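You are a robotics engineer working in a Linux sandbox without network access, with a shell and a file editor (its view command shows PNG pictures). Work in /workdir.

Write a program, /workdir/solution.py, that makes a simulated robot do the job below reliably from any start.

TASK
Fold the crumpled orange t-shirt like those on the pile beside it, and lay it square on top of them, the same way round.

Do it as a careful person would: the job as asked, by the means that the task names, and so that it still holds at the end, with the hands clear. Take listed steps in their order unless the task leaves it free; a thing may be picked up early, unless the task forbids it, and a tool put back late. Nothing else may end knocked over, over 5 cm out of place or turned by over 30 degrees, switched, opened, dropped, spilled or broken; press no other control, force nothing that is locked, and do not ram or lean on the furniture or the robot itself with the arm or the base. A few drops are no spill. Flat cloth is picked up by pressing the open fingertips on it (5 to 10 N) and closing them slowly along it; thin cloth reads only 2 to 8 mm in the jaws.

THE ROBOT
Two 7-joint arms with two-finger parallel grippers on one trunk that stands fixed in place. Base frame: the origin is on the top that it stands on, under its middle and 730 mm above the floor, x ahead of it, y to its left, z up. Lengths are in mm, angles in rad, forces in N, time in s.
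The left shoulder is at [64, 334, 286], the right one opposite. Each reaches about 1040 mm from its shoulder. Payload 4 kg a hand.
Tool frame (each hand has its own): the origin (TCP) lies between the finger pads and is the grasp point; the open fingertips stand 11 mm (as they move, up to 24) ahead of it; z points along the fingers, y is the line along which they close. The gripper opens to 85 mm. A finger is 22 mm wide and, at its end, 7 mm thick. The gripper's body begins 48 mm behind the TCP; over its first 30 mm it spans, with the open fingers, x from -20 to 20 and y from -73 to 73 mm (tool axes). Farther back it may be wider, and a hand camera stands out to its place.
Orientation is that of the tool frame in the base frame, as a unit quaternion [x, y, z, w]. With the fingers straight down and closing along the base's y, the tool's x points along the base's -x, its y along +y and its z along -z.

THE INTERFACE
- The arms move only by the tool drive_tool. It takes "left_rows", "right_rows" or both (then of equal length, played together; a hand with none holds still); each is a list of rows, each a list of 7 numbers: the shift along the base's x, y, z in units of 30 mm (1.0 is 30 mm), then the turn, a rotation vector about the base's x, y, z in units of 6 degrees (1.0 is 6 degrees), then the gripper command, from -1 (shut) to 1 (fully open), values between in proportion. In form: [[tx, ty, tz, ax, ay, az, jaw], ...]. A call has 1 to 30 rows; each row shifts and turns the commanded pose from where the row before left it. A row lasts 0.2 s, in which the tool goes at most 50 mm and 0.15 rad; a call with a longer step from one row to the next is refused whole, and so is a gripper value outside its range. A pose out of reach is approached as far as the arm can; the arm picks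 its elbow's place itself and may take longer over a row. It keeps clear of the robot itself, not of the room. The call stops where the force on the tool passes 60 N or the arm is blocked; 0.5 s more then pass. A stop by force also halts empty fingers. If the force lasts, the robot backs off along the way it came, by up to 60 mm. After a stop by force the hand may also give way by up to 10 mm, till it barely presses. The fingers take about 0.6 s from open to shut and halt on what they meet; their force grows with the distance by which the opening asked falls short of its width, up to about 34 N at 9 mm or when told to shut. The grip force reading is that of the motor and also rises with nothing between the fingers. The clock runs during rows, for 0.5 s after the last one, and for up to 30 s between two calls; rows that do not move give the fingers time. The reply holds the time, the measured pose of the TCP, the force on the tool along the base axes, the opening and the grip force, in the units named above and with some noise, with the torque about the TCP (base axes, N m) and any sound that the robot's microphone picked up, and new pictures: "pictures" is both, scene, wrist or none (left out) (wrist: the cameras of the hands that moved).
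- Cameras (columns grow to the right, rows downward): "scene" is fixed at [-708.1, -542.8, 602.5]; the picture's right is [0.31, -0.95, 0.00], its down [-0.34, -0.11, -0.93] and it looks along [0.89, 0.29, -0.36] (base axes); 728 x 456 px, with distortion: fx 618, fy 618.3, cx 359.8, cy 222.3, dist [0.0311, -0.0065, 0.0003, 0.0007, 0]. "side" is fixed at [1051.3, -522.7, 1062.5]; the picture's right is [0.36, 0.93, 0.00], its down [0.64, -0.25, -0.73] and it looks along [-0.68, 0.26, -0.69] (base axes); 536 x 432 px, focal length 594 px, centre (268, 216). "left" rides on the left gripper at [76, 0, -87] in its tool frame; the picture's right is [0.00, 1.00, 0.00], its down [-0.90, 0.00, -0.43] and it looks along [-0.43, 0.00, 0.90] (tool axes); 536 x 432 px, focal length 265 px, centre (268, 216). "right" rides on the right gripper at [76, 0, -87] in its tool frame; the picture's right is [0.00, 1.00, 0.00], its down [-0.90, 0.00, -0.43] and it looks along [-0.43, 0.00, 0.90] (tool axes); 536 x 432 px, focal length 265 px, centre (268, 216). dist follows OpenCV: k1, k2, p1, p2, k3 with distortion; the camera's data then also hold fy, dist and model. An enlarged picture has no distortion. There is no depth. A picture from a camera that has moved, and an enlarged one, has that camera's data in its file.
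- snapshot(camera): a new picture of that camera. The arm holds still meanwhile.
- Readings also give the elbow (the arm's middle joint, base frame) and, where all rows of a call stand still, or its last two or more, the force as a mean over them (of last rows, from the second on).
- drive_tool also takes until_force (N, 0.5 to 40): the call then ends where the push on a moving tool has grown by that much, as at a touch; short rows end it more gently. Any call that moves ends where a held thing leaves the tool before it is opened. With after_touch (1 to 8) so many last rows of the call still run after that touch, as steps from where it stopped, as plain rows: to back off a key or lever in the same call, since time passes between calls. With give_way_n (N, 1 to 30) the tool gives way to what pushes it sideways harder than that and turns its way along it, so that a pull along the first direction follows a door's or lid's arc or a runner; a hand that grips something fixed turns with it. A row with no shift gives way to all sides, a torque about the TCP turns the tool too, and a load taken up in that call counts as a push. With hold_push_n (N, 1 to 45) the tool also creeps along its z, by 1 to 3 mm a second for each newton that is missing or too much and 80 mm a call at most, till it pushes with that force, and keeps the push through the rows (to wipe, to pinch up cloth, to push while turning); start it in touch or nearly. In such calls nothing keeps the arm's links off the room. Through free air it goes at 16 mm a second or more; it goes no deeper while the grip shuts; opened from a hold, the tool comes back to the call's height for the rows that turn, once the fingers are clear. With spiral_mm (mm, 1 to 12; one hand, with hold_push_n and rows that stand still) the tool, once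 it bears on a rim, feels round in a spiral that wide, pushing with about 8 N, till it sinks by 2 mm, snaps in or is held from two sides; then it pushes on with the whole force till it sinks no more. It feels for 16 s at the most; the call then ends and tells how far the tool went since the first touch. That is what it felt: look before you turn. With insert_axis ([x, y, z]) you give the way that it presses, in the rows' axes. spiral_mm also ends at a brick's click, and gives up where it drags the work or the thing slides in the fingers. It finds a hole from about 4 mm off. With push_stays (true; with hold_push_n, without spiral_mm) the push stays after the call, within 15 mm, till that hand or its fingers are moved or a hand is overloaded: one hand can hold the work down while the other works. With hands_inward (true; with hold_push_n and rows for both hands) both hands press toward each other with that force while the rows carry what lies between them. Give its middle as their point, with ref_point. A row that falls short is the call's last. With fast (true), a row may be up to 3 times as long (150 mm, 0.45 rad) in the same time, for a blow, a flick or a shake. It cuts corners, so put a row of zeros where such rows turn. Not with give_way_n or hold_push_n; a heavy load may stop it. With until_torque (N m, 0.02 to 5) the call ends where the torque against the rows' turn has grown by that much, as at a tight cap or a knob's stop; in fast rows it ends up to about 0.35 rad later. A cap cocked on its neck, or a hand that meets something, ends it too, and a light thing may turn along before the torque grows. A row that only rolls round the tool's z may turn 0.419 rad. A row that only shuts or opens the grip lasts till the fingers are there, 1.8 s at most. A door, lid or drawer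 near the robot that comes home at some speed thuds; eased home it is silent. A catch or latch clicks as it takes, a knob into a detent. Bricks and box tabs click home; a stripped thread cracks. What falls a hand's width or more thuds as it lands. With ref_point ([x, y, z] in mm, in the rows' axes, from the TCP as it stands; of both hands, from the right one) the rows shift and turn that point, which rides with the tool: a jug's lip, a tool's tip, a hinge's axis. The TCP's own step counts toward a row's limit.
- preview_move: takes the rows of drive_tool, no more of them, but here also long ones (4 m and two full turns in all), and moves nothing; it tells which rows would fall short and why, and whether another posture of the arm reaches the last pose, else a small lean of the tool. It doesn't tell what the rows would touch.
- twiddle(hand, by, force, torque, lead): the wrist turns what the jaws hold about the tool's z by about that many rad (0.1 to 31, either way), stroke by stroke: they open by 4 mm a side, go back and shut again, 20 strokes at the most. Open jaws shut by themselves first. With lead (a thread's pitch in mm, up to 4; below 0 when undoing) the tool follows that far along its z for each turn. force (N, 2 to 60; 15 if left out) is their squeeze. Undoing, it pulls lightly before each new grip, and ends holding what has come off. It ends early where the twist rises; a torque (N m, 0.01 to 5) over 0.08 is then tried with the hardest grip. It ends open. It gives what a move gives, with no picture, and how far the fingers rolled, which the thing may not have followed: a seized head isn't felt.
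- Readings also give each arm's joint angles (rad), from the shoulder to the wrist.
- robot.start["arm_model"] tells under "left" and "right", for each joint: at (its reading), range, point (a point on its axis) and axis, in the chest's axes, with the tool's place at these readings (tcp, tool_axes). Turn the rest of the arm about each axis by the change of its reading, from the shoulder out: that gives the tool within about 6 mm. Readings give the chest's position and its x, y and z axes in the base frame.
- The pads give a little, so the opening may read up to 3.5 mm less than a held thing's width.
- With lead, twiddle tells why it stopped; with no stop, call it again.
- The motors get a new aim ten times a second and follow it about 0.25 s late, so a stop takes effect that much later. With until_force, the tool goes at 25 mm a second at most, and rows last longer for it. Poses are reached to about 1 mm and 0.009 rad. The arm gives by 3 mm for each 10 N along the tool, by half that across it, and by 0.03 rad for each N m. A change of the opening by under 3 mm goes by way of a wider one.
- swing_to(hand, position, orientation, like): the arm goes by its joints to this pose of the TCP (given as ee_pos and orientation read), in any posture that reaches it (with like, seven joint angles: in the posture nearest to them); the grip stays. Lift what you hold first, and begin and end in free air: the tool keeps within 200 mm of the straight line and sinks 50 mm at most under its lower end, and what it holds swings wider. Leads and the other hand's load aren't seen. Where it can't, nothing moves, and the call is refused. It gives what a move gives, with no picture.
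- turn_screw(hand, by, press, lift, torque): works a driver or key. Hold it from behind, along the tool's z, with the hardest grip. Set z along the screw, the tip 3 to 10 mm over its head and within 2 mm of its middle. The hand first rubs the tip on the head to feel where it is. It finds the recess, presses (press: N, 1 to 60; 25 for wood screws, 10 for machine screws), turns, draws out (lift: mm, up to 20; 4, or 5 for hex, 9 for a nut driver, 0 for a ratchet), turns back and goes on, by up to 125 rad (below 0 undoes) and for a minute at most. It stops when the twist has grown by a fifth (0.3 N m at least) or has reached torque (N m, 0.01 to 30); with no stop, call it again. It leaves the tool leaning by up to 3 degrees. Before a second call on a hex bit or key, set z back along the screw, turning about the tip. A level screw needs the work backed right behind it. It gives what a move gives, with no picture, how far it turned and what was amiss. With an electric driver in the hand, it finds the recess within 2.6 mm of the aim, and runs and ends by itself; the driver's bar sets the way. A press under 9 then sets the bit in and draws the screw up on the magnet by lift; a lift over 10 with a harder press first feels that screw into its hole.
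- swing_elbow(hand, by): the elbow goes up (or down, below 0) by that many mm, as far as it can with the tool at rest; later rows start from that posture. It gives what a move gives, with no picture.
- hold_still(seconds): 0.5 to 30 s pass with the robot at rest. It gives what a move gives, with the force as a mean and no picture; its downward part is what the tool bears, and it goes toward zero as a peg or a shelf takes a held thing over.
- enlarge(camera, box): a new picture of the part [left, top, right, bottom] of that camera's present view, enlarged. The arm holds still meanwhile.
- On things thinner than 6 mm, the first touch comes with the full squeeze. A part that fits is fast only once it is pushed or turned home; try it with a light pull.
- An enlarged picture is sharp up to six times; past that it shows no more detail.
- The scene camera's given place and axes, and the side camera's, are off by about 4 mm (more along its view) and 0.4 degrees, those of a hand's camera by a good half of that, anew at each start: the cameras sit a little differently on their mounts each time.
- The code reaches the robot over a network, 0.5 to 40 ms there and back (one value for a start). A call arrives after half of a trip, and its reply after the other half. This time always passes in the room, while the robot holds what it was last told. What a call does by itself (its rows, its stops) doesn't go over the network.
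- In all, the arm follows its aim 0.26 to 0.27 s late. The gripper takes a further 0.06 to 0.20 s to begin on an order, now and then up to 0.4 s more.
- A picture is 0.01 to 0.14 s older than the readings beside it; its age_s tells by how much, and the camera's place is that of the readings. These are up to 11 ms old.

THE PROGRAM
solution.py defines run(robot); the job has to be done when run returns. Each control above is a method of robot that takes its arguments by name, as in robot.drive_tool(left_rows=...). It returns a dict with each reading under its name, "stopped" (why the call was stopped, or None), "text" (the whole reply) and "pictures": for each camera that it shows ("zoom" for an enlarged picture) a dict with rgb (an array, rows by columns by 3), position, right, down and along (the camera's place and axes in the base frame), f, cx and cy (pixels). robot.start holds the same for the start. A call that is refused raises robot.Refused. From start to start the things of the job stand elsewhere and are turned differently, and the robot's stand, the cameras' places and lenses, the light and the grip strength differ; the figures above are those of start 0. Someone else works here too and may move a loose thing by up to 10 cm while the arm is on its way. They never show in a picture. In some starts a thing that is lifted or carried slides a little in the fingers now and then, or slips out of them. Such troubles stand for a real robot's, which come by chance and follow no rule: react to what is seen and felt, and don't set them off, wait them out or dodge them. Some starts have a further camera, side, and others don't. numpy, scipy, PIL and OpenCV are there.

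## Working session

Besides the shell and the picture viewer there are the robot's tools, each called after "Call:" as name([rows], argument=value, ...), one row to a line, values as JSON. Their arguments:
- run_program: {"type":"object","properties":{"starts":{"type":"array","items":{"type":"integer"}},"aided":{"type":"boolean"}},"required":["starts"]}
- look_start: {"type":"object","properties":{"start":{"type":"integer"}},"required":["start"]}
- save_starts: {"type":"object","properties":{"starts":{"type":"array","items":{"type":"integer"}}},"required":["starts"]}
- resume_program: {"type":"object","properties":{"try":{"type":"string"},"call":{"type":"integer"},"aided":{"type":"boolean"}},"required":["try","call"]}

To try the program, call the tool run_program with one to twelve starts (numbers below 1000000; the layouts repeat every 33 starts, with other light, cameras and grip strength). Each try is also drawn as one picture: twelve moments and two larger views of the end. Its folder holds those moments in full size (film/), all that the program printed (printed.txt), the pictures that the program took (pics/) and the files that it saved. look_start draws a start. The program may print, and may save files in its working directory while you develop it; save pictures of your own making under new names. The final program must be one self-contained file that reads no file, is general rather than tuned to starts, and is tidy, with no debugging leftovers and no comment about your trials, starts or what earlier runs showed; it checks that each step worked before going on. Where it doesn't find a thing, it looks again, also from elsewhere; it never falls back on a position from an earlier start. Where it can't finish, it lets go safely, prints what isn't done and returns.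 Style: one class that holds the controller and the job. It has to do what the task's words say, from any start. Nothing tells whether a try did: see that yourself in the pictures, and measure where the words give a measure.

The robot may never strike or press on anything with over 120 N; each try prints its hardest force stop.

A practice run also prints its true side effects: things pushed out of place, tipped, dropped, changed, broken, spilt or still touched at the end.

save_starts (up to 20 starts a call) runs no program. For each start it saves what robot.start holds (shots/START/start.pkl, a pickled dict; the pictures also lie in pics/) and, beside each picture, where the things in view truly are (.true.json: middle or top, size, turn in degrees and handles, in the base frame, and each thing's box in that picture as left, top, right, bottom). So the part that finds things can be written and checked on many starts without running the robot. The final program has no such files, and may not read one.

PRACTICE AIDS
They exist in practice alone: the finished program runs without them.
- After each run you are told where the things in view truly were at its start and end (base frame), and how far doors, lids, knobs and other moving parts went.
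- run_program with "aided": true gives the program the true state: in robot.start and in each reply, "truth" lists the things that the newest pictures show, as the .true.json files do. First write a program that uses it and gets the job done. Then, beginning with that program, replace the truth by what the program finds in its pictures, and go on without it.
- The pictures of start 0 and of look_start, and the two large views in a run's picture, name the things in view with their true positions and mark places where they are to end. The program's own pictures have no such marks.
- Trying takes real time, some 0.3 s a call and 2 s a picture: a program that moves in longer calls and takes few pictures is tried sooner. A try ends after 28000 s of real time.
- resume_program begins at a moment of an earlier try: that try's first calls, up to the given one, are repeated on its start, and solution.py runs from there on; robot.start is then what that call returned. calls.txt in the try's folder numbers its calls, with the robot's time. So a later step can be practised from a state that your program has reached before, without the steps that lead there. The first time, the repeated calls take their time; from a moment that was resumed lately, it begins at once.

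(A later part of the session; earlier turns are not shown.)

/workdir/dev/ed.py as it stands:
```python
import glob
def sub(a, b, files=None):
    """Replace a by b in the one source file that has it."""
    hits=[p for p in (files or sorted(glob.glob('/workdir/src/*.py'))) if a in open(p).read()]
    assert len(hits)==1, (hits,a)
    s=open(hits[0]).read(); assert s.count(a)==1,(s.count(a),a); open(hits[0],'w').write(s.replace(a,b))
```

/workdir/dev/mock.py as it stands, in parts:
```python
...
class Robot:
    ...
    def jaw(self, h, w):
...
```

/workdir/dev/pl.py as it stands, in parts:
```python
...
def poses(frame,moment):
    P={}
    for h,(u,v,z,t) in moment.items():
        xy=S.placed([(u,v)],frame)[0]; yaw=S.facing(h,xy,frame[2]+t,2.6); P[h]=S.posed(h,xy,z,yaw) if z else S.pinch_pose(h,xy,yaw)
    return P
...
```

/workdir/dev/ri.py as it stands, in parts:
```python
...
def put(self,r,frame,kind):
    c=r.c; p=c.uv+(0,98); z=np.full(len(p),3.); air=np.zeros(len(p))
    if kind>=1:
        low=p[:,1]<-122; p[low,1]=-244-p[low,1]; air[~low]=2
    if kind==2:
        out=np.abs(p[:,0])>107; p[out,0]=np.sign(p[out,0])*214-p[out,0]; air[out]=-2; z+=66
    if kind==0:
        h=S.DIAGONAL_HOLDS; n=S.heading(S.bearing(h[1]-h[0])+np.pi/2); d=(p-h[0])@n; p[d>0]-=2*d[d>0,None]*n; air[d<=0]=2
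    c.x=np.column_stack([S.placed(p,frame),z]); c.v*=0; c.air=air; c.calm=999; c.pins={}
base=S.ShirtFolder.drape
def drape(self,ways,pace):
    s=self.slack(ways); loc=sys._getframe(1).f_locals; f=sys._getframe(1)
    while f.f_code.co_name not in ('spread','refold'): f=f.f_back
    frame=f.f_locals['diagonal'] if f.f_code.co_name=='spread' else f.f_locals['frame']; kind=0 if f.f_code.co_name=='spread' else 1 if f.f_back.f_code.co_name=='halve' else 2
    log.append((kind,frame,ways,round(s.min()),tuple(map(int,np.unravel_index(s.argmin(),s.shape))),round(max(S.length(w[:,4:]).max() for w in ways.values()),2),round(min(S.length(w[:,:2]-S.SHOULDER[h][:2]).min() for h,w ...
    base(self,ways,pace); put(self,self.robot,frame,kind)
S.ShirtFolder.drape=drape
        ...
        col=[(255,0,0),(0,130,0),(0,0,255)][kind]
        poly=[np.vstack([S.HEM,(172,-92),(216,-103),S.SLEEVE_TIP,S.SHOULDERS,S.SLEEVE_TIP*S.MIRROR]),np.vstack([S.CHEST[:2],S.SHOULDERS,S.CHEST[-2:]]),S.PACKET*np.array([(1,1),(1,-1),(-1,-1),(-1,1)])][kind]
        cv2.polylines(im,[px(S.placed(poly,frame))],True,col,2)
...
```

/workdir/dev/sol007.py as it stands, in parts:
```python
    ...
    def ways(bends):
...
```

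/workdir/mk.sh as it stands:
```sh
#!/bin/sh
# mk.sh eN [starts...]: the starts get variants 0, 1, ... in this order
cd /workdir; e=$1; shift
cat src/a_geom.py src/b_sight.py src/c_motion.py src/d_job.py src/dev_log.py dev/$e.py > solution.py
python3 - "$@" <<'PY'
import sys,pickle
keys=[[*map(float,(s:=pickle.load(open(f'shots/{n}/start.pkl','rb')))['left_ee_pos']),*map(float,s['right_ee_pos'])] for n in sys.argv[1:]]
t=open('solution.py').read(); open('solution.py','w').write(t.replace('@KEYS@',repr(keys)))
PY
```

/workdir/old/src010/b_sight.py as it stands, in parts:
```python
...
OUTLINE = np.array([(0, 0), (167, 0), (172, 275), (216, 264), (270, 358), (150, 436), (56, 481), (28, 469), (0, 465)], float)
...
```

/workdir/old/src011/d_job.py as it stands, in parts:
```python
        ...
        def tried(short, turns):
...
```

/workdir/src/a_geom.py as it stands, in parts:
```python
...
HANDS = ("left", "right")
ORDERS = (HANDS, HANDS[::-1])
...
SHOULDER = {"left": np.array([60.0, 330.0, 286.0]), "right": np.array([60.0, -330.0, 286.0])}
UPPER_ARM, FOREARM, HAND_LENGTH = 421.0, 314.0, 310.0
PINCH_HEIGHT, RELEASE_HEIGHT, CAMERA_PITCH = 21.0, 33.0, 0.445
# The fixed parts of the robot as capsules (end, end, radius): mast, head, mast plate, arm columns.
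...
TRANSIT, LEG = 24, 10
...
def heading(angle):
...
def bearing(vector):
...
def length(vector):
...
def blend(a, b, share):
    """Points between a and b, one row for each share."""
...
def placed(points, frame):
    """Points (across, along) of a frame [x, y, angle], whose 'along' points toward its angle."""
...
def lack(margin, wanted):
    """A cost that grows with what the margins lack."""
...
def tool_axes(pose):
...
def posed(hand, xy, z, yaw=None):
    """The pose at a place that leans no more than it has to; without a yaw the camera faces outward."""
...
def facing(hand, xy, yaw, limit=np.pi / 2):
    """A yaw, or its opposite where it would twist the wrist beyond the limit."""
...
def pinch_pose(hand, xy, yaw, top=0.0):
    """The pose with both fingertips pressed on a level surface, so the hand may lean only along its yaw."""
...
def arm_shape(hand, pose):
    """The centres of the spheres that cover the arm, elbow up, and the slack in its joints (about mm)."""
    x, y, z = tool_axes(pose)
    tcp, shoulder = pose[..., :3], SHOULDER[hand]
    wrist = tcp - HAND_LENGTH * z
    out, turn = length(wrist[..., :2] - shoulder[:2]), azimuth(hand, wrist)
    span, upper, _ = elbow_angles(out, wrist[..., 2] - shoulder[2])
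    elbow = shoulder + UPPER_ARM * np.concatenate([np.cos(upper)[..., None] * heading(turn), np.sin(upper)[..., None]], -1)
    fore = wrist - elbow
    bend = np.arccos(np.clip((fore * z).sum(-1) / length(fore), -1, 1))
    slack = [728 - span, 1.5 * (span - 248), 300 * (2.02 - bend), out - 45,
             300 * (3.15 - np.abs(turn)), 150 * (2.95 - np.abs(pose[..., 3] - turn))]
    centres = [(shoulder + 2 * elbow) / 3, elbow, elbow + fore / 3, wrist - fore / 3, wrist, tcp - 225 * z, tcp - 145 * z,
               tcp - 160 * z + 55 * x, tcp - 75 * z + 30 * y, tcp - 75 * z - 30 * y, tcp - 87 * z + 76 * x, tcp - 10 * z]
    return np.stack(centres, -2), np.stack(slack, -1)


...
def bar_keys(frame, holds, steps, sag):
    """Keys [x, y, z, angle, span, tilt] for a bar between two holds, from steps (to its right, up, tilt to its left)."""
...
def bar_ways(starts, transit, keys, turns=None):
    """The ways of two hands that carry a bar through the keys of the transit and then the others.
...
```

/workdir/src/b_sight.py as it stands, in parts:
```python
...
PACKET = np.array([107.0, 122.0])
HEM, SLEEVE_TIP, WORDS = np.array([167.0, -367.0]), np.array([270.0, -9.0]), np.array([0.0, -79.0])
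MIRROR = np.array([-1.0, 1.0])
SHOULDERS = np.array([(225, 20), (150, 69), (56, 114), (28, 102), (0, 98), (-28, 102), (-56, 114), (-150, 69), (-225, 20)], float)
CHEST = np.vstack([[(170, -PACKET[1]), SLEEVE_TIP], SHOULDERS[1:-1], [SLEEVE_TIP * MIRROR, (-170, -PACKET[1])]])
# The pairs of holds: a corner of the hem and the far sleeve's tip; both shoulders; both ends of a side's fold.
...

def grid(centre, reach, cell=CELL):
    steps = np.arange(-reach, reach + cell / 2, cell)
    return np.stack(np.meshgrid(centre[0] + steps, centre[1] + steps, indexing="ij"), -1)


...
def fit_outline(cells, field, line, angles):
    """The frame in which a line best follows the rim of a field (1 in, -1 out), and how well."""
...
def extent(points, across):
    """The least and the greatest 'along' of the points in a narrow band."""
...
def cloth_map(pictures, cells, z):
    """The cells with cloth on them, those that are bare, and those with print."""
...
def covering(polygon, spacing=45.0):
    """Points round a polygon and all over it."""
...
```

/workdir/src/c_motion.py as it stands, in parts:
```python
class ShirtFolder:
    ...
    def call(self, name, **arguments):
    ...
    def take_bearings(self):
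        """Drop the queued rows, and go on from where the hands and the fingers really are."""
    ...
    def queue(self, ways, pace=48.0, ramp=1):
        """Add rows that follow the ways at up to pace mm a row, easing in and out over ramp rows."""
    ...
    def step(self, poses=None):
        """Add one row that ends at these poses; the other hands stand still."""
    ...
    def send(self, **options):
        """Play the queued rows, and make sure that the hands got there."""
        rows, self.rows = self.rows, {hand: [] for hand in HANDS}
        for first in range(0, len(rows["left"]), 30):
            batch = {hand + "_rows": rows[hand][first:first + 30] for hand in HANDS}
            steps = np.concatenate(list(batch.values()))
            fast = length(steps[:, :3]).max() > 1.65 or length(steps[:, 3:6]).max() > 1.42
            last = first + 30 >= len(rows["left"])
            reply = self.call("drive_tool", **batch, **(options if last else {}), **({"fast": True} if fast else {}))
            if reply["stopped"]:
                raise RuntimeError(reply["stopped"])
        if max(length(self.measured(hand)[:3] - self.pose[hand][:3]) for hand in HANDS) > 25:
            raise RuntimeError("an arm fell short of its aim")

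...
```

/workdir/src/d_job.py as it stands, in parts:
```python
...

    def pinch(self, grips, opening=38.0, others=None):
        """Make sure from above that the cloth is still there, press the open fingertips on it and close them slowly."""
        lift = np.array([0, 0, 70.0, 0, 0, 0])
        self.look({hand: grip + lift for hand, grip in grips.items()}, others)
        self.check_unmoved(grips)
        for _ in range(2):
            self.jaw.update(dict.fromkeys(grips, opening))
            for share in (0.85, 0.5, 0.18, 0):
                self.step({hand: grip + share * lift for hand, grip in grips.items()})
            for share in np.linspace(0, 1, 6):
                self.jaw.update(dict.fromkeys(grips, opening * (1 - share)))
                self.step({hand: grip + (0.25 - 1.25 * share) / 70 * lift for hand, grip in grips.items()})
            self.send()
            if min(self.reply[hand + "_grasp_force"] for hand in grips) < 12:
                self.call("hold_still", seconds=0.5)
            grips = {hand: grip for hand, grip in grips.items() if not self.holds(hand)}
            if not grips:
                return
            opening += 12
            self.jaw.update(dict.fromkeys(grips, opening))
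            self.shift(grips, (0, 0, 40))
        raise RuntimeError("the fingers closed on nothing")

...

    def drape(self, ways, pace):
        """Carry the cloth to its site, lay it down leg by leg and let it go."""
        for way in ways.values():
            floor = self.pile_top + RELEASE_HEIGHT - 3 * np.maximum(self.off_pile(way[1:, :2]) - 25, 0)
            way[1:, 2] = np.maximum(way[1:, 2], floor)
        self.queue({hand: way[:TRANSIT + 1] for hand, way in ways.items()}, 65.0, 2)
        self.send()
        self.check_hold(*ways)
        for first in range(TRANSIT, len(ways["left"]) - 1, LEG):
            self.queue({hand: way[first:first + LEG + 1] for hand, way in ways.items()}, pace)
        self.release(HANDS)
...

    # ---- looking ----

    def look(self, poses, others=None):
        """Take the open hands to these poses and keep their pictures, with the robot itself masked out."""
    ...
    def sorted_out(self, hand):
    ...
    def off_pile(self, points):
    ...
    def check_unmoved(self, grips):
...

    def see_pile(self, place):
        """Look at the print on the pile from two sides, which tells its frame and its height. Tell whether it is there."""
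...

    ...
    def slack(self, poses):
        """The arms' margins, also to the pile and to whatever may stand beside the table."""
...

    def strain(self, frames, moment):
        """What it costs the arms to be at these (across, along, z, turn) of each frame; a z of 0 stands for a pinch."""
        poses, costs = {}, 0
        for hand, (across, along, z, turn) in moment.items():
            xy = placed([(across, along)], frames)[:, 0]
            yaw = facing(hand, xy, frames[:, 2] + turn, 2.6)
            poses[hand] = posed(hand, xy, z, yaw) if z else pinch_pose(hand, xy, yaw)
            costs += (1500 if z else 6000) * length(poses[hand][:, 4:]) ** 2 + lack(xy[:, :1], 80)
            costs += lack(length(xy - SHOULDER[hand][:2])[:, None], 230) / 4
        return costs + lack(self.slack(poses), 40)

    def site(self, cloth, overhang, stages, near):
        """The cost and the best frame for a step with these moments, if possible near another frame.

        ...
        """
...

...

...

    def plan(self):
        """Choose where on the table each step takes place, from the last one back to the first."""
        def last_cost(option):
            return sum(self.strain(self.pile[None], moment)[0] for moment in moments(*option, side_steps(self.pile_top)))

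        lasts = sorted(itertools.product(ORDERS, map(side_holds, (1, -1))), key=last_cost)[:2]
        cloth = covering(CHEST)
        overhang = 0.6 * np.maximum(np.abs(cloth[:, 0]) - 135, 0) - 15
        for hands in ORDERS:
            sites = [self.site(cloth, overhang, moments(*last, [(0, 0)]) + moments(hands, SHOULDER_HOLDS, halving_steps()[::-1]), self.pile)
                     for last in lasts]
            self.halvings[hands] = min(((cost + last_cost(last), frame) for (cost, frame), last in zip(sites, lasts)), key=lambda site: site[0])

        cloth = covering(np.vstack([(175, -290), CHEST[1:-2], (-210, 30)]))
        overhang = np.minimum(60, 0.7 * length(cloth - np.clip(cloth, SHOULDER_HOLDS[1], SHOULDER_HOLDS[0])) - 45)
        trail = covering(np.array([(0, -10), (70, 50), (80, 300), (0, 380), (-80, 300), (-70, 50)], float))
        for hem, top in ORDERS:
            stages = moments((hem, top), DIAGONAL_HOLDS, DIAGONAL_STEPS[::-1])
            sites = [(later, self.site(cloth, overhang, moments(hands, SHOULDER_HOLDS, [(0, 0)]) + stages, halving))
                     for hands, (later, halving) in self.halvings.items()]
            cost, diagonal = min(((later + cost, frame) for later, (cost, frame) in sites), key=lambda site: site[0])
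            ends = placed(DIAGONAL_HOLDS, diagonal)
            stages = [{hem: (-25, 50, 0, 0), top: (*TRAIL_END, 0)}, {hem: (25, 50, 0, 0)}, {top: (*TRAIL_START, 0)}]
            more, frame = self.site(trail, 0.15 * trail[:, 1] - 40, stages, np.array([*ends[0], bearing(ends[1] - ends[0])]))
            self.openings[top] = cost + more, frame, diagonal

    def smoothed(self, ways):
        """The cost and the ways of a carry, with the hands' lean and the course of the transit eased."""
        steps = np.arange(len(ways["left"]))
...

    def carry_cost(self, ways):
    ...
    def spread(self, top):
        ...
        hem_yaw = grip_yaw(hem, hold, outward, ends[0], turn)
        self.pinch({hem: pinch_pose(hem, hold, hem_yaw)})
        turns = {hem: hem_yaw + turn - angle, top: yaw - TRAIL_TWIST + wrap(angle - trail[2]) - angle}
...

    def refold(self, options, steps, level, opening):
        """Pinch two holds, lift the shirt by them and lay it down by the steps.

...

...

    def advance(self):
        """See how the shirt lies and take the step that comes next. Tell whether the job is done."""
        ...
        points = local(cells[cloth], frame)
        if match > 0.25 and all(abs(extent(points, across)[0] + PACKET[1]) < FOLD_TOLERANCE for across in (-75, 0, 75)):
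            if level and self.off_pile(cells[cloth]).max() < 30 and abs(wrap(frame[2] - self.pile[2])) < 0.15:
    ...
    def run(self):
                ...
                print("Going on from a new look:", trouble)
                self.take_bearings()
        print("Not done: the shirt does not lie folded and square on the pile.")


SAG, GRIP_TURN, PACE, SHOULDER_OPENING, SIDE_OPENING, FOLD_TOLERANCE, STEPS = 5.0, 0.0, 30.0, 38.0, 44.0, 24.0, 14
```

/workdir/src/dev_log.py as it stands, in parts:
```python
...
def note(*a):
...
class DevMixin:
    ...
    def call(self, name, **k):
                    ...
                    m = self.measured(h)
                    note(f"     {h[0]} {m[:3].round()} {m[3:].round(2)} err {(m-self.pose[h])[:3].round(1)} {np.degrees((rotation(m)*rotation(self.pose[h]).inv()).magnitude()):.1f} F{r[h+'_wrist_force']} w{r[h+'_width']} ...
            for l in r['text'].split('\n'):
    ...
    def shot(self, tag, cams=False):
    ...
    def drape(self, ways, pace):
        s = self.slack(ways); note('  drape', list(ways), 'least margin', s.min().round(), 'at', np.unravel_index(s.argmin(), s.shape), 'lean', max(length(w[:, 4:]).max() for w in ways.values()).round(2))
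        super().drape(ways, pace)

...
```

```bash
cd /workdir; grep -v TRUTH runs/013_start5/log.txt | cut -c1-165 | sed -n '/STAGE halve/,$p' | head -75; for s in 4 8 9 10 12 14 16 20 22 28 31; do grep -v TRUTH runs/013_start$s/log.txt | sed -n '/STAGE halve/,$p' | grep -oE 'w[0-9]\.[0-9] g[0-9.]+' | tr '\n' ' '; echo; done
```

```text
STAGE halve [array([ 337.64, -178.85,   -2.09]), np.True_, 0.0]
#17 [509 t=58.8 cpu 0.3] drive_tool n=11 {'pictures': 'wrist', 'fast': True}
     l [ 195. -166.   89.] [ 1.04  0.01 -0.  ] err [ 4.3 -3.2 -2. ] 0.4 F[0.7, 0.2, 0.6] w85.0 g0.0 q[ 1.61  0.75  0.5   1.58 -0.42  0.92 -2.01]
     r [ 426. -299.   92.] [ 1.04  0.   -0.  ] err [ 1.9 -0.6  1.2] 0.3 F[0.6, -0.1, 0.6] w85.2 g0.0 q[ 0.12  0.47  0.05  2.08 -0.04  0.6   1.  ]
SHOT hover halve 17
#18 [606 t=67.4 cpu 0.0] drive_tool n=10 {}
     l [ 193. -166.   26.] [ 1.05  0.01 -0.01] err [ 2.6 -3.1  6.5] 0.6 F[1.3, -0.5, 10.3] w8.4 g3.7 q[ 1.58  0.85  0.44  1.63 -0.48  0.77 -1.97]
     r [ 424. -298.   26.] [1.04 0.   0.  ] err [-0.2  0.7  6.2] 0.2 F[-3.1, 1.9, 14.8] w6.0 g4.3 q[ 0.1   0.63  0.03  2.13 -0.05  0.39  1.01]
#19 [622 t=68.4 cpu 0.0] hold_still n=0 {}
     l [ 193. -166.   26.] [ 1.05  0.01 -0.01] err [ 2.6 -3.1  6.5] 0.6 F[1.7, -0.9, 11.7] w8.4 g3.6 q[ 1.58  0.85  0.44  1.63 -0.48  0.77 -1.97]
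     r [ 424. -298.   26.] [1.04 0.   0.  ] err [-0.2  0.7  6.2] 0.2 F[-3.4, 0.4, 14.7] w6.0 g4.4 q[ 0.1   0.63  0.03  2.13 -0.05  0.39  1.01]
  drape ['left', 'right'] least margin 28.0 at (np.int64(35), np.int64(70)) lean 0.02
#20 [646 t=69.6 cpu 0.0] drive_tool n=12 {'pictures': 'wrist', 'fast': True}
     l [ 194. -149.   63.] [1.05 0.   0.01] err [  34.8 -129.4 -397.6] 34.1 F[0.1, 3.3, -2.9] w0.0 g4.6 q[ 1.59  0.77  0.47  1.66 -0.43  0.84 -1.99]
     r [ 426. -290.   70.] [ 1.04 -0.    0.  ] err [ 149.9  -33.  -390.9] 33.4 F[0.4, 0.1, -2.0] w3.8 g34.4 q[ 0.12  0.52  0.03  2.09 -0.04  0.54  0.97]
     ! stopped in row 4 (left hand): the held thing left the tool; the commanded pose is now the measured one
TROUBLE stopped in row 4 (left hand): the held thing left the tool; the commanded pose is now the measured one
SHOT trouble 20
#21 snapshot {'camera': 'scene'}
#22 snapshot {'camera': 'side'}
STAGE spread ['right']
#23 [774 t=76.5 cpu 0.0] drive_tool n=26 {'fast': True}
     l [512. 437. 408.] [0.25 0.09 0.02] err [ 5.8 -6.4  7.6] 0.7 F[-0.2, -0.7, -1.4] w40.0 g0.0 q[ 0.15  0.32  0.6   1.2  -0.2   1.59  0.15]
     r [313.  31. 617.] [1.11 0.25 0.35] err [-0.6  2.4  1.6] 0.2 F[-0.5, 0.6, -0.6] w3.8 g34.5 q[ 0.81  0.17 -0.22  0.73  0.07  1.82  0.12]
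#24 [956 t=80.8 cpu 0.0] drive_tool n=19 {'pictures': 'wrist', 'fast': True}
     l [276.  44. 287.] [-0.92  0.26 -0.35] err [ 3.7 -7.5  7.1] 0.7 F[0.0, -0.6, 0.3] w85.2 g0.1 q[ 0.8  -0.13 -0.09  2.14 -0.04  0.69  0.05]
     r [ 433. -322.  314.] [ 1.11  0.01 -0.  ] err [-0.3 -0.8  3.5] 0.6 F[-0.2, 0.5, -0.6] w3.8 g35.1 q[ 0.19  0.15  0.2   1.67 -0.03  1.31  1.13]
SHOT trail 24
  > find_print (array([346.33, -65.63,   0.  ]), 0.0)
  > tip_hold (array([374.68,  -8.23]), np.float64(1.9166826167149118))
#25 [1019 t=82.5 cpu 0.1] drive_tool n=4 {'pictures': 'wrist', 'fast': True}
     l [374. -12.  94.] [-1.23 -0.01  0.01] err [-0.4 -3.5  3.3] 0.8 F[-0.2, 0.4, 0.7] w85.2 g0.0 q[ 0.8   0.63 -0.03  1.73  0.02  0.8   0.39]
     r [ 433. -322.  314.] [1.11 0.01 0.  ] err [-0.2 -1.   3.7] 0.6 F[-0.1, 0.7, -0.4] w3.8 g35.1 q[ 0.19  0.15  0.2   1.67 -0.03  1.31  1.13]
SHOT hover spread 25
REFUSED drive_tool the controller broke the call off; the robot may have moved
TROUBLE the controller broke the call off; the robot may have moved
SHOT trouble 25
#26 snapshot {'camera': 'scene'}
#27 snapshot {'camera': 'side'}
STAGE spread ['right']
#28 [1872 t=107.6 cpu 0.0] drive_tool n=22 {'fast': True}
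     l [505. 442. 331.] [0.25 0.09 0.03] err [ -0.5  -1.7 -69.2] 0.2 F[0.3, 0.5, -0.3] w39.4 g0.0 q[ 0.09  0.3   0.47  1.46 -0.15  1.32  0.14]
     r [312.  30. 615.] [1.11 0.25 0.35] err [-1.6  1.3  0.4] 0.2 F[-0.3, -0.2, -1.4] w3.1 g34.7 q[ 0.83  0.16 -0.2   0.74  0.06  1.81  0.12]
TROUBLE an arm fell short of its aim
SHOT trouble 28
#29 snapshot {'camera': 'scene'}
#30 snapshot {'camera': 'side'}
STAGE spread ['right']
#31 [1913 t=108.5 cpu 0.0] drive_tool n=1 {}
     l [505. 442. 331.] [0.25 0.09 0.03] err [ 0.  -0.1  0.1] 0.0 F[0.1, 0.5, 0.7] w39.4 g0.1 q[ 0.09  0.3   0.47  1.46 -0.15  1.32  0.14]
     r [315.  28. 615.] [1.11 0.26 0.36] err [ 0.9 -1.4 -0.3] 0.5 F[0.3, -0.6, -0.5] w3.1 g34.8 q[ 0.81  0.14 -0.19  0.77  0.04  1.78  0.13]
#32 [2103 t=112.9 cpu 0.0] drive_tool n=19 {'pictures': 'wrist', 'fast': True}
     l [270.  48. 285.] [-0.92  0.27 -0.35] err [-3.1 -4.2  5.3] 0.2 F[-1.0, 0.5, 0.2] w85.2 g0.1 q[ 0.7  -0.15 -0.2   2.17 -0.05  0.67  0.04]
     r [ 436. -323.  309.] [ 1.11 -0.   -0.  ] err [ 2.3 -1.6 -1.4] 0.3 F[0.3, 0.7, -0.1] w3.1 g34.6 q[ 0.13  0.17  0.13  1.66 -0.02  1.31  1.12]
SHOT trail 32
  > find_print (array([346.33, -65.63,   0.  ]), 0.0)
  > tip_hold (array([370.72, -12.84]), np.float64(1.9516042411287204))
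#33 [2156 t=114.5 cpu 0.1] drive_tool n=4 {'pictures': 'wrist', 'fast': True}
     l [371. -15.  92.] [-1.19  0.    0.  ] err [ 0.7 -2.6  0.7] 0.1 F[0.0, -0.1, 0.5] w85.2 g0.1 q[ 0.75  0.63 -0.13  1.74  0.11  0.77  0.26]
     r [ 436. -323.  309.] [ 1.11 -0.   -0.  ] err [ 2.5 -1.8 -1.3] 0.1 F[-0.4, 0.2, 0.2] w3.1 g35.4 q[ 0.13  0.17  0.13  1.66 -0.02  1.31  1.12]
SHOT hover spread 33
#34 [2348 t=118.3 cpu 0.0] drive_tool n=10 {}
     l [372. -14.  27.] [-1.19  0.   -0.01] err [ 1.6 -1.5  6.6] 0.3 F[1.0, 0.3, 8.2] w1.8 g23.6 q[ 0.76  0.75 -0.11  1.79  0.13  0.6   0.24]
     r [ 436. -323.  309.] [ 1.11 -0.   -0.  ] err [ 2.4 -1.6 -1.2] 0.1 F[0.6, -0.7, 0.5] w3.1 g34.5 q[ 0.13  0.17  0.13  1.66 -0.02  1.31  1.12]
  drape ['left', 'right'] least margin 29.0 at (np.int64(31), np.int64(70)) lean 0.02
#35 [2440 t=121.5 cpu 0.0] drive_tool n=12 {'pictures': 'wrist', 'fast': True}
     l [ 82.  60. 402.] [-1.24  0.   -0.  ] err [-0.4 -2.7  2.4] 0.3 F[1.4, -1.6, 0.3] w1.8 g23.3 q[ 1.04 -0.1  -0.39  1.64 -0.04  1.59 -0.18]
     r [ 238. -392.  400.] [-1.24  0.   -0.01] err [1.8 0.1 0.5] 0.4 F[0.0, 1.7, -0.2] w3.1 g35.0 q[-0.36 -0.3  -0.02  1.8   0.    1.64 -0.9 ]
SHOT hang spread 35
#36 [2468 t=125.6 cpu 0.0] drive_tool n=15 {}
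     l [374. 161. 160.] [-1.24 -0.   -0.  ] err [0.9 0.  1.8] 0.3 F[-0.7, 0.4, -0.1] w24.0 g0.1 q[ 0.54  0.31  0.07  2.02 -0.04  0.81  0.79]
     r [ 525. -295.  159.] [-1.24  0.01 -0.02] err [-2.  -2.   0.7] 0.3 F[-0.6, 0.5, 1.0] w24.3 g0.1 q[-0.06  0.53 -0.22  1.66  0.16  0.95 -1.46]
w3.0 g25.9 w6.1 g4.6 w3.0 g26.0 w6.1 g4.7 w3.0 g25.9 w3.1 g40.5 w3.5 g34.0 w5.9 g28.7 w3.5 g33.2 w5.5 g27.8 
w3.1 g27.6 w7.4 g4.6 w3.1 g28.1 w7.4 g4.7 w3.1 g28.0 w3.5 g25.9 
w5.4 g4.3 w5.1 g4.2 w5.4 g4.6 w5.1 g4.7 w4.5 g3.1 w3.3 g26.7 w4.2 g26.7 w7.4 g12.6 w2.8 g27.5 w5.8 g9.2 
w5.6 g3.5 w6.1 g4.2 w5.6 g3.4 w6.1 g4.4 w3.1 g23.0 w2.7 g23.0 
w2.7 g45.0 w5.6 g7.6 w2.7 g44.4 w5.6 g7.0 w2.7 g44.7 w3.1 g45.2 
w4.5 g10.1 w3.4 g40.2 w4.5 g10.5 w3.4 g40.0 w4.2 g7.9 w3.4 g39.6 w7.3 g8.0 w7.6 g7.6 w7.3 g7.9 w7.6 g8.0 w6.6 g5.4 w7.2 g5.7 
w5.0 g5.0 w6.1 g5.5 w5.0 g4.5 w6.1 g5.3 w3.2 g36.7 w3.3 g36.6 w8.2 g7.3 w6.2 g28.6 w8.2 g7.3 w6.2 g28.2 w5.1 g37.3 w6.0 g26.2 
w5.9 g2.8 w6.8 g2.8 w5.9 g2.9 w6.8 g3.3 w2.0 g23.8 w3.4 g23.9 w7.4 g3.3 w6.8 g9.4 w7.4 g3.8 w6.8 g9.2 w2.8 g23.1 w4.9 g23.3 
w7.2 g3.3 w6.2 g4.5 w7.2 g2.9 w6.2 g4.2 w2.7 g22.7 w3.2 g24.1 w6.9 g6.8 w6.5 g7.6 w6.9 g6.3 w6.5 g7.3 w6.4 g4.8 w4.0 g23.4 
w7.5 g2.7 w7.0 g3.3 w7.5 g2.8 w7.0 g3.1 w2.5 g21.6 w2.8 g26.1 w6.2 g3.9 w3.6 g26.3 w6.2 g4.1 w3.6 g26.7 w2.6 g26.9 w3.4 g26.7 
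w3.1 g27.5 w6.5 g3.5 w3.1 g27.6 w6.5 g3.3 w3.1 g27.8 w3.7 g28.0 w6.2 g3.3 w5.8 g4.3 w6.2 g3.0 w5.8 g4.5 w1.9 g27.9 w1.7 g28.6 
```

View /workdir/runs/013_start5/film.png

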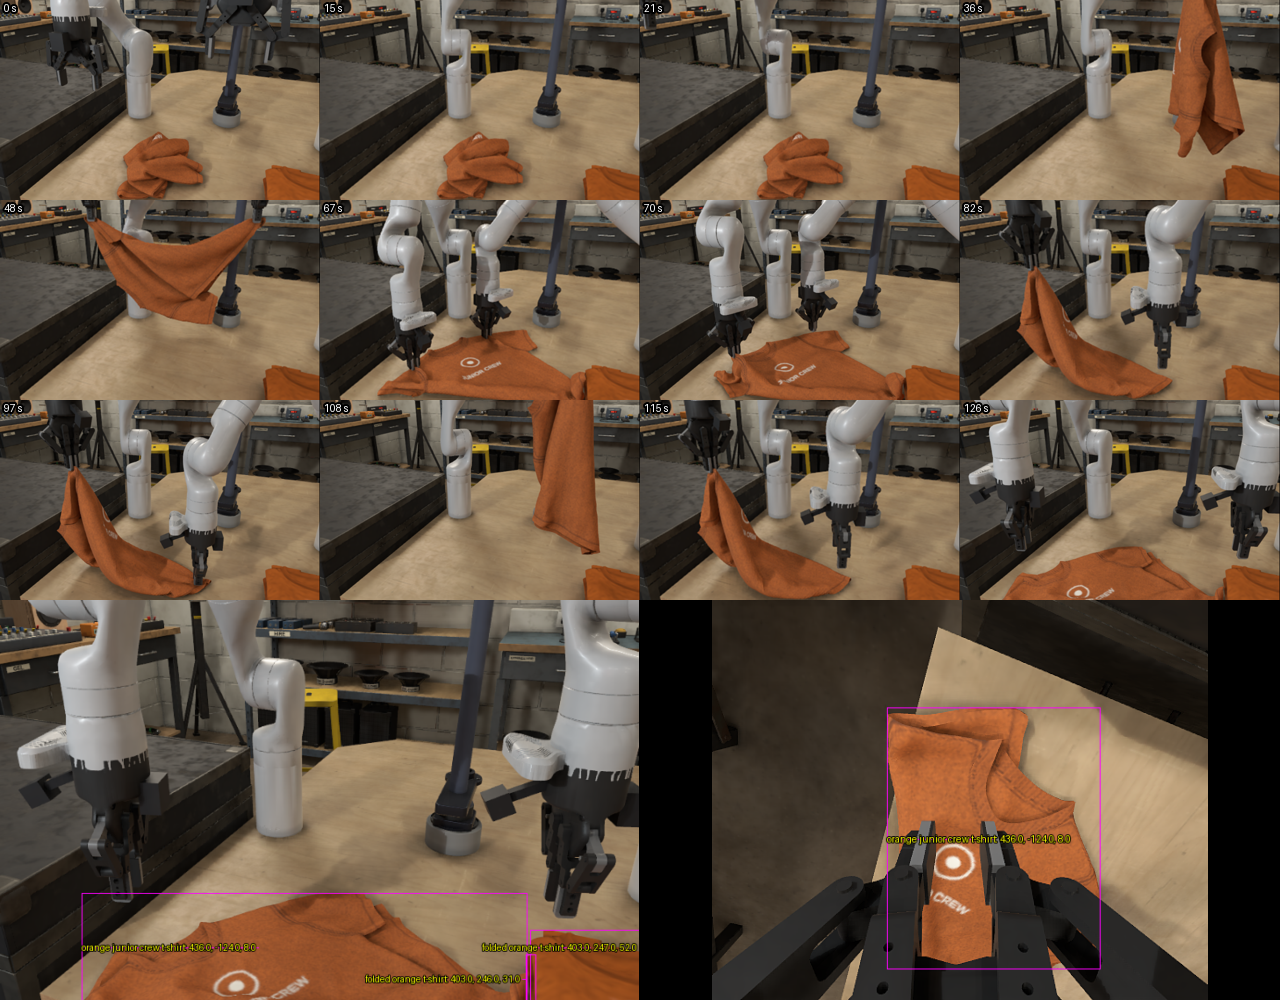

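```bash
cd /workdir && python3 - <<'EOF'
import sys,re; sys.path.insert(0,'dev')
from ed import sub
# ---- geometry ----
sub('''    slack = [728 - span, 1.5 * (span - 248), 300 * (2.02 - bend), out - 45,
             300 * (3.15 - np.abs(turn)), 150 * (2.95 - np.abs(pose[..., 3] - turn))]''',
'''    slack = [728 - span, np.minimum(1.5 * (span - 248), 300 * (2.28 - upper)), 300 * (2.02 - bend), out - 45,
             300 * (3.15 - np.abs(turn)), 150 * (2.95 - np.abs(pose[..., 3] - turn))]''')
s=open('src/b_sight.py').read()
a=s.index('CHEST = np.vstack'); b=s.index('def grid(')
s=s[:a]+'''HALVED = np.vstack([[(170, -130), (215, -40)], SHOULDERS[1:-1], [(-215, -40), (-170, -130)]])
# The pairs of holds: a corner of the hem and the far sleeve's tip; both shoulders; both ends of a side's fold.
DIAGONAL_HOLDS = np.array([(140.0, -345.0), (-256.0, -16.0)])
SHOULDER_HOLDS = np.array([(140.0, 57.0), (-140.0, 57.0)])
SIDE_HOLDS = np.array([(106.0, -108.0), (106.0, 75.0)])
# The steps of a pair of hands that lays the cloth down: so far to the right of where its holds are to end,
# so high, and with the fingers tilted so far to the left. Going to and fro folds the hanging end under.
DIAGONAL_STEPS = np.array([(372, 400, 0), (65, 98, 0)], float)
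HALVING_STEPS = np.array([(52, 458, 0), (-202, 191, 0), (-10, 85, 0), (-10, 33, 0)], float)
SIDE_STEPS = np.array([(-50, 410, 0), (-243, 199, 0), (-130, 122, 0.6), (-65, 50, 0.6), (-5, 36, 0.6)])
TRAIL_START, TRAIL_END, TRAIL_TWIST = (0.0, 0.0, 615.0), (0.0, 370.0, 310.0), 2.35
CELL = 2.5


def side_holds(side, holds=SIDE_HOLDS):
    return holds[::side] * (side, 1)


def moments(hands, holds, steps, turn=0.0):
    """For each step, each hand's place in the shirt's frame (across, along, z), its turn and its tilt."""
    angle = bearing(holds[1] - holds[0])
    left = heading(angle + np.pi / 2)
    return [{hand: (*hold - aside * left, z, angle - np.pi / 2 + turn + flip, tilt * left)
             for hand, hold, flip in zip(hands, holds, (np.pi, 0))} for aside, z, tilt in steps]


'''+s[b:]
s=s.replace('''HEM, SLEEVE_TIP, WORDS = np.array([167.0, -367.0]), np.array([270.0, -9.0]), np.array([0.0, -79.0])
MIRROR = np.array([-1.0, 1.0])
''','''OUTLINE = PACKET * [(1, -1), (1, 1), (-1, 1), (-1, -1), (1, -1)]
WORDS, FOLD = np.array([0.0, -79.0]), -134.0
''')
open('src/b_sight.py','w').write(s)
sub('PINCH_HEIGHT, RELEASE_HEIGHT, CAMERA_PITCH = 21.0, 33.0, 0.445','PINCH_HEIGHT, RELEASE_HEIGHT, TEST_LIFT, CAMERA_PITCH = 21.0, 33.0, 55.0, 0.445\nUP, TWIST = np.eye(6)[2:4]')

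# ---- motion ----
sub('''        for first in range(0, len(rows["left"]), 30):
            batch = {hand + "_rows": rows[hand][first:first + 30] for hand in HANDS}
            steps = np.concatenate(list(batch.values()))
            fast = length(steps[:, :3]).max() > 1.65 or length(steps[:, 3:6]).max() > 1.42
            last = first + 30 >= len(rows["left"])
            reply = self.call("drive_tool", **batch, **(options if last else {}), **({"fast": True} if fast else {}))
''','''        count = len(rows["left"])
        for part in np.array_split(np.arange(count), 1 + count // 21) if count else ():
            batch = {hand + "_rows": [rows[hand][index] for index in part] for hand in HANDS}
            steps = np.concatenate(list(batch.values()))
            fast = length(steps[:, :3]).max() > 1.65 or length(steps[:, 3:6]).max() > 1.42
            reply = self.call("drive_tool", **batch, **(options if part[-1] == count - 1 else {}), **({"fast": True} if fast else {}))
''')
s=open('src/d_job.py').read()
a=s.index('    def pinch('); b=s.index('    # ---- looking')
s=s[:a]+'''    def pinch(self, grips, opening, others=None):
        """Make sure from above that the cloth is still there, press the open fingertips on it, close them slowly and lift."""
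        self.look({hand: grip + 70 * UP for hand, grip in grips.items()}, others)
        self.check_unmoved(grips)
        empty = list(grips)
        for _ in range(3):
            self.jaw.update(dict.fromkeys(empty, opening))
            for height in (55, 35, 12, 0):
                self.step({hand: grip + height * UP for hand, grip in grips.items()})
            for share in np.linspace(0, 1, 9):
                self.jaw.update(dict.fromkeys(empty, opening * (1 - share)))
                self.step({hand: grips[hand] - share * UP + 0.005 * np.cos(8 * np.pi * share) * TWIST for hand in empty})
            self.send()
            for share in (0.06, 0.2, 0.5, 1):
                self.step({hand: grip + share * TEST_LIFT * UP for hand, grip in grips.items()})
            try:
                self.send()
            except RuntimeError:
                self.take_bearings()
                if all(map(self.holds, grips)):
                    raise
            empty, opening = [hand for hand in grips if not self.holds(hand)], opening + 8
            if not empty:
                return
            self.jaw.update(dict.fromkeys(empty, opening))
            self.queue({hand: np.array([self.pose[hand], grip + TEST_LIFT * UP]) for hand, grip in grips.items()})
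        raise RuntimeError("the fingers do not get hold of the cloth")

    def holds(self, hand):
        return self.jaw[hand] == 0 and self.reply[hand + "_width"] > 1.2

    def check_hold(self, *hands):
        if not all(map(self.holds, hands)):
            raise RuntimeError("the cloth slipped out of the fingers")

    def release(self, hands, opening=24.0):
        """Open the fingers and draw the hands back along them."""
        self.step()
        self.jaw.update(dict.fromkeys(hands, opening))
        self.step()
        self.step()
        back = {hand: [*-60 * tool_axes(self.pose[hand])[2], 0, 0, 0] for hand in hands}
        self.queue({hand: np.array([self.pose[hand], self.pose[hand] + back[hand]]) for hand in hands}, 31.0, 0)

    def drape(self, ways, pace, on_pile=False):
        """Carry the cloth to its site, lay it down leg by leg and let it go. A site on the pile moves with the pile."""
        self.queue({hand: way[:TRANSIT + 1] for hand, way in ways.items()}, 65.0, 2)
        self.send(pictures="wrist")
        self.check_hold(*ways)
        self.pictures = [self.sorted_out(hand) for hand in HANDS]
        shift = self.follow_pile()
        if on_pile and shift.any():
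            self.shift(HANDS, (*shift, 0))
            ways, self.shirt = {hand: way + [*shift, 0, 0, 0, 0] for hand, way in ways.items()}, self.shirt + shift
        for way in ways.values():
            way[:, 2] = np.maximum(way[:, 2], self.pile_top + RELEASE_HEIGHT - 3 * np.maximum(self.off_pile(way[:, :2]) - 25, 0))
        for first in range(TRANSIT, len(ways["left"]) - 1, LEG):
            self.queue({hand: way[first:first + LEG + 1] for hand, way in ways.items()}, pace)
            if len(self.rows["left"]) > 10:
                self.send()
        self.release(HANDS)
        self.send()

'''+s[b:]
a=s.index('    def strain('); b=s.index('    def site(')
s=s[:a]+'''    def strain(self, frames, moment):
        """What it costs the arms to be at this moment in each of the frames; a z of 0 stands for a pinch."""
        poses, costs = {}, 0
        for hand, (across, along, z, turn, tilt) in moment.items():
            xy, tipped = np.moveaxis(placed([(across, along), np.add((across, along), tilt)], frames), 1, 0)
            yaw = facing(hand, xy, frames[:, 2] + turn, 2.6)
            poses[hand] = posed(hand, xy, z, yaw) if z else pinch_pose(hand, xy, yaw)
            costs += (1500 if z else 6000) * length(poses[hand][:, 4:]) ** 2 + lack(length(xy - SHOULDER[hand][:2])[:, None], 230) / 4
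            costs += lack(np.maximum(xy[:, :1], self.pile[0] + 400 - length(xy - self.pile[:2])[:, None]), 80)
            poses[hand][:, 4:] += tipped - xy
        return costs + lack(self.slack(poses), 40)

'''+s[b:]
s=s.replace('''            costs += lack(np.maximum(xy[:, :1], self.pile[0] + 400 - length(xy - self.pile[:2])[:, None]), 80)
''','''            costs += lack(xy[:, :1], min(80, self.pile[0] - 200) if z else 80)
''')
a=s.index('    def plan('); b=s.index('    def smoothed(')
s=s[:a]+'''    def plan(self):
        """Choose where on the table each step takes place, from the last one back to the first."""
        def last_cost(option):
            return sum(self.strain(self.pile[None], moment)[0] for moment in moments(*option, SIDE_STEPS[[0, 1, -1]] + self.pile_top * UP[1:4]))

        pinch = [(0, 0, 0)]
        lasts = sorted(itertools.product(ORDERS, map(side_holds, (1, -1))), key=last_cost)[:2]
        cloth = covering(HALVED)
        overhang = 0.6 * np.maximum(np.abs(cloth[:, 0]) - 135, 0) - 15
        for hands in ORDERS:
            stages = moments(hands, SHOULDER_HOLDS, HALVING_STEPS[[-1, 1, 0]], np.pi / 2)
            sites = [self.site(cloth, overhang, moments(*last, pinch) + stages, self.pile) for last in lasts]
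            self.halvings[hands] = min(((cost + last_cost(last), frame) for (cost, frame), last in zip(sites, lasts)), key=lambda site: site[0])

        cloth = covering(np.vstack([(175, -290), (250, -9), SHOULDERS[1:]]))
        overhang = np.minimum(60, 0.7 * length(cloth - np.clip(cloth, SHOULDER_HOLDS[1], SHOULDER_HOLDS[0])) - 45)
        trail, level = covering(np.array([(0, -10), (70, 50), (80, 300), (0, 380), (-80, 300), (-70, 50)], float)), (0, 0)
        for hem, top in ORDERS:
            stages = moments((hem, top), DIAGONAL_HOLDS, DIAGONAL_STEPS[::-1])
            sites = [(later, self.site(cloth, overhang, moments(hands, SHOULDER_HOLDS, pinch, np.pi / 2) + stages, halving))
                     for hands, (later, halving) in self.halvings.items()]
            cost, diagonal = min(((later + cost, frame) for later, (cost, frame) in sites), key=lambda site: site[0])
            ends = placed(DIAGONAL_HOLDS, diagonal)
            stages = [{hem: (-25, 50, 0, 0, level), top: (*TRAIL_END, 0, level)}, {hem: (25, 50, 0, 0, level)}, {top: (*TRAIL_START, 0, level)}]
            more, frame = self.site(trail, 0.15 * trail[:, 1] - 40, stages, np.array([*ends[0], bearing(ends[1] - ends[0])]))
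            self.openings[top] = cost + more, frame, diagonal

'''.replace('UP[1:4]','np.array([0, 1, 0])')+s[b:]
a=s.index('    def refold('); b=s.index('    def advance(')
s=s[:a]+'''    def refold(self, options, steps, level, turn, opening):
        """Pinch two holds with the hands turned so far from their line, lift the shirt and lay it down by the steps.

        options: the hands, the two places where they pinch, which holds of the shirt those are, and the frame to lay it in.
        """
        tries = []
        for (hands, places, holds, frame), flips in itertools.product(options, itertools.product((0, np.pi), repeat=2)):
            keys, angle = bar_keys(frame, holds, steps, 5.0), bearing(places[1] - places[0])
            grips = {hand: pinch_pose(hand, place, facing(hand, place, angle + flip + turn, np.pi), level)
                     for hand, place, flip in zip(hands, places, flips)}
            rise = [*blend(places.mean(0), self.shirt, 0.6), keys[0][2] - 20, angle, keys[0][4], 0]
            tries.append((bar_ways({hand: grip + TEST_LIFT * UP for hand, grip in grips.items()}, [rise, keys[0]], keys[1:]), grips, frame))
        tries = sorted(tries, key=lambda tried: self.carry_cost(tried[0]))[:3]
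        (_, ways), grips, frame = min(((self.smoothed(ways), *rest) for ways, *rest in tries), key=lambda tried: tried[0][0])
        self.pinch(grips, opening)
        self.shirt, self.corner = frame[:2], None
        self.drape(ways, 30.0, self.off_pile(self.shirt) < 0)

    def halve(self, frame, chest_up, level):
        """Lift the shirt by its shoulders and lay it to and fro, so that its lower half ends under its chest."""
        places = placed(SHOULDER_HOLDS if chest_up else SHOULDER_HOLDS[::-1], frame)
        options = [(hands, places, SHOULDER_HOLDS, site) for hands, (_, site) in self.halvings.items()]
        self.refold(options, HALVING_STEPS, level, np.pi / 2, 38.0)

    def lay_on_pile(self, frame, points, level):
        """Lift the halved shirt by one side's fold and lay it to and fro on the pile, so that both sides end underneath."""
        fold, collar = np.mean([extent(points, across) for across in (-60, 60)], 0)
        goal = np.array([*placed([(0, -(fold + collar) / 2)], self.pile)[0], self.pile[2]])
        options = []
        for hands, side in itertools.product(ORDERS, (1, -1)):
            holds = side_holds(side, SIDE_HOLDS + [(0, extent(points, side * 90)[0] + PACKET[1]), (0, 0)])
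            options.append((hands, placed(holds, frame), holds, goal))
        self.refold(options, SIDE_STEPS + (0, self.pile_top, 0), level, 0.0, 44.0)

'''+s[b:]
s=s.replace('''abs(extent(points, across)[0] + PACKET[1]) < FOLD_TOLERANCE''','''abs(extent(points, across)[0] - FOLD) < 24''')
s=s.replace('''                self.take_bearings()
        print("Not''','''                self.call("hold_still", seconds=0.5)
                self.take_bearings()
        print("Not''')
s=s.replace('self.pinch({hem: pinch_pose(hem, hold, hem_yaw)})','self.pinch({hem: pinch_pose(hem, hold, hem_yaw)}, 38.0)')
s=s.replace('SAG, GRIP_TURN, PACE, SHOULDER_OPENING, SIDE_OPENING, FOLD_TOLERANCE, STEPS = 5.0, 0.0, 30.0, 38.0, 44.0, 24.0, 14','STEPS = 14')
s=s.replace('''    def see_pile(''','''    def follow_pile(self):
        """Where the last pictures show bare wood in the pile's place, find the pile anew. Tell how far it has gone."""
        cells = grid(self.pile[:2], 300)
        cloth, bare, _ = cloth_map(self.pictures, cells, self.pile_top - 8)
        if bare[np.abs(self.off_pile(cells) + 20) < 10].mean() < 0.12:
            return np.zeros(2)
        frame, _ = fit_outline(cells, cloth * 1.0 - bare, OUTLINE, self.pile[2] + np.array([-0.1, 0, 0.1]))
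        shift, self.pile = frame[:2] - self.pile[:2], np.array([*frame[:2], self.pile[2]])
        return shift

    def see_pile(''')
open('src/d_job.py','w').write(s)
sub('''    def drape(self, ways, pace):
        s = self.slack''','''    def follow_pile(self):
        self.shot('hang ' + self.stage); cells = grid(self.pile[:2], 300); cloth, bare, _ = cloth_map(self.pictures, cells, self.pile_top - 8); band = np.abs(self.off_pile(cells) + 20) < 10
        if self.stage == 'lay_on_pile':
            f, m = fit_outline(cells, cloth * 1.0 - bare, OUTLINE, self.pile[2] + np.array([-0.1, 0, 0.1])); note('  pile fit', f - self.pile)
        r = super().follow_pile(); note('  pile band', bare[band].mean().round(3), cloth[band].mean().round(2), r); return r

    def drape(self, ways, *a):
        s = self.slack''')
sub('super().drape(ways, pace)','super().drape(ways, *a)')
sub('''q{np.round(r[h+'_joint angles'],2)}")''','''q{np.round(r[h+'_joint angles'],2)} E{length(arm_shape(h, m)[0][1] - r[h+'_elbow']):.0f}")''')
EOF
cat > dev/e11.py <<'EOF'


class Dev(DevMixin, ShirtFolder):
    def go(self):
        global STEPS
        STEPS = 7
        try: self.run()
        except KeyboardInterrupt: pass
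        except Exception as e: note(_tb.format_exc()); print('ENDED', repr(e)[:150])
        print(getattr(self, 'stages', None))

    def advance(self):
        if _time.time() - self._t0 > 1900 and self.stage != 'lay_on_pile': raise KeyboardInterrupt
        return super().advance()

    def lay_on_pile(self, *a):
        if 'lay_on_pile' in self.stages: raise KeyboardInterrupt
        DevMixin.lay_on_pile(self, *a)

    def pick_up(self, *a):
        if 'lay_on_pile' in getattr(self, 'stages', []): raise KeyboardInterrupt
        DevMixin.pick_up(self, *a)


def run(robot):
    Dev(robot).go()
EOF
python3 - <<'EOF'
s=open('/workdir/dev/ri.py').read()
s=s.replace('def drape(self,ways,pace):','def drape(self,ways,*pace):').replace('base(self,ways,pace)','base(self,ways,*pace)')
s=s.replace("np.vstack([S.HEM,(172,-92),(216,-103),S.SLEEVE_TIP,S.SHOULDERS,S.SLEEVE_TIP*S.MIRROR]),np.vstack([S.CHEST[:2],S.SHOULDERS,S.CHEST[-2:]])","np.vstack([(167,-367),(172,-92),(216,-103),(270,-9),S.SHOULDERS,(-270,-9)]),S.HALVED")
s=s.replace("low=p[:,1]<-122; p[low,1]=-244-p[low,1]","low=p[:,1]<-130; p[low,1]=-260-p[low,1]; p[:,0]=np.clip(p[:,0],-215,215)").replace("round(max(S.length(w[:,4:]).max() for w in ways.values()),2)","float(round(max(S.length(w[:,4:]).max() for w in ways.values()),2))")
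open('/workdir/dev/ri.py','w').write(s)
s=open('/workdir/dev/pl.py').read()
s=s.replace("for h,(u,v,z,t) in","for h,(u,v,z,t,_) in").replace("S.SLEEVE_TIP*S.MIRROR","(-270,-9)").replace("S.SLEEVE_TIP","(270,-9)").replace("np.vstack([S.CHEST[:2],S.SHOULDERS,S.CHEST[-2:]])","S.HALVED")
open('/workdir/dev/pl.py','w').write(s)
EOF
./mk.sh e11; (python3 dev/ri.py 4 2 11 0 17 24 > /tmp/a.txt 2>&1; cp dev/o.png dev/o1.png) & python3 dev/ri.py 27 19 3 1 23 7 >/tmp/b.txt 2>&1; wait; cut -c1-330 /tmp/a.txt /tmp/b.txt
```

```text
['pick_up', 'spread', 'halve', 'lay_on_pile']
start 4: t=91 awake=64 calls=34 wall=11 {(1, 23): -24, (2, 23): -23} [(29, (31, 70), 0.02, 184), (24, (35, 70), 0.06, 242), (29, (30, 40), 0.64, 266)]
['pick_up', 'spread', 'halve', 'lay_on_pile']
start 2: t=97 awake=70 calls=35 wall=12 {(1, 23): -16, (2, 23): -15} [(0, (24, 23), 0.72, 214), (24, (34, 5), 0.32, 176), (29, (30, 40), 0.66, 328)]
['pick_up', 'spread', 'halve', 'lay_on_pile']
start 11: t=91 awake=65 calls=34 wall=11 {} [(29, (31, 70), 0.02, 222), (43, (52, 61), 0.01, 248), (29, (43, 70), 0.71, 271)]
['pick_up', 'spread', 'halve', 'lay_on_pile']
start 0: t=94 awake=67 calls=36 wall=11 {(18, 35): -5} [(-13, (30, 55), 0.91, 306), (-3, (0, 53), 0.14, 154), (17, (5, 40), 0.7, 336)]
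['pick_up', 'spread', 'halve', 'lay_on_pile']
start 17: t=99 awake=71 calls=37 wall=11 {} [(42, (23, 0), 0.35, 143), (6, (0, 23), 0.34, 187), (2, (34, 23), 1.01, 369)]
['pick_up', 'spread', 'halve', 'lay_on_pile']
start 24: t=100 awake=73 calls=36 wall=12 {(18, 35): -9} [(-7, (30, 55), 0.79, 153), (7, (0, 53), 0.36, 157), (16, (6, 40), 0.65, 340)]
['pick_up', 'spread', 'halve', 'lay_on_pile']
start 27: t=100 awake=72 calls=38 wall=12 {(34, 38): -21, (34, 39): -40, (35, 39): -38, (35, 38): -32, (36, 39): -19, (36, 38): -24} [(15, (34, 35), 0.42, 139), (26, (34, 69), 0.13, 190), (-40, (24, 41), 0.79, 181)]
['pick_up', 'spread', 'halve', 'lay_on_pile']
start 19: t=91 awake=64 calls=34 wall=11 {} [(17, (29, 55), 0.14, 228), (41, (33, 0), 0.19, 266), (-22, (40, 71), 0.86, 428)]
['pick_up', 'spread', 'halve', 'lay_on_pile']
start 3: t=91 awake=65 calls=35 wall=11 {} [(28, (32, 54), 0.08, 228), (41, (32, 0), 0.26, 303), (-23, (40, 71), 1.03, 485)]
['pick_up', 'spread', 'halve', 'lay_on_pile']
start 1: t=96 awake=71 calls=35 wall=11 {(32, 18): -3} [(27, (34, 23), 0.3, 268), (33, (0, 23), 0.08, 339), (-22, (40, 71), 1.57, 282)]
['pick_up', 'spread', 'halve', 'lay_on_pile']
start 23: t=97 awake=70 calls=35 wall=11 {} [(22, (34, 15), 0.11, 239), (36, (34, 40), 0.04, 303), (26, (39, 12), 1.15, 231)]
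Going on from a new look: there is no free way for the arms
Going on from a new look: there is no free way for the arms
Going on from a new look: there is no free way for the arms
Going on from a new look: there is no free way for the arms
Going on from a new look: there is no free way for the arms
Going on from a new look: there is no free way for the arms
Going on from a new look: there is no free way for the arms
Not done: the shirt does not lie folded and square on the pile.
None
start 7: t=142 awake=0 calls=49 wall=9 {} []
```

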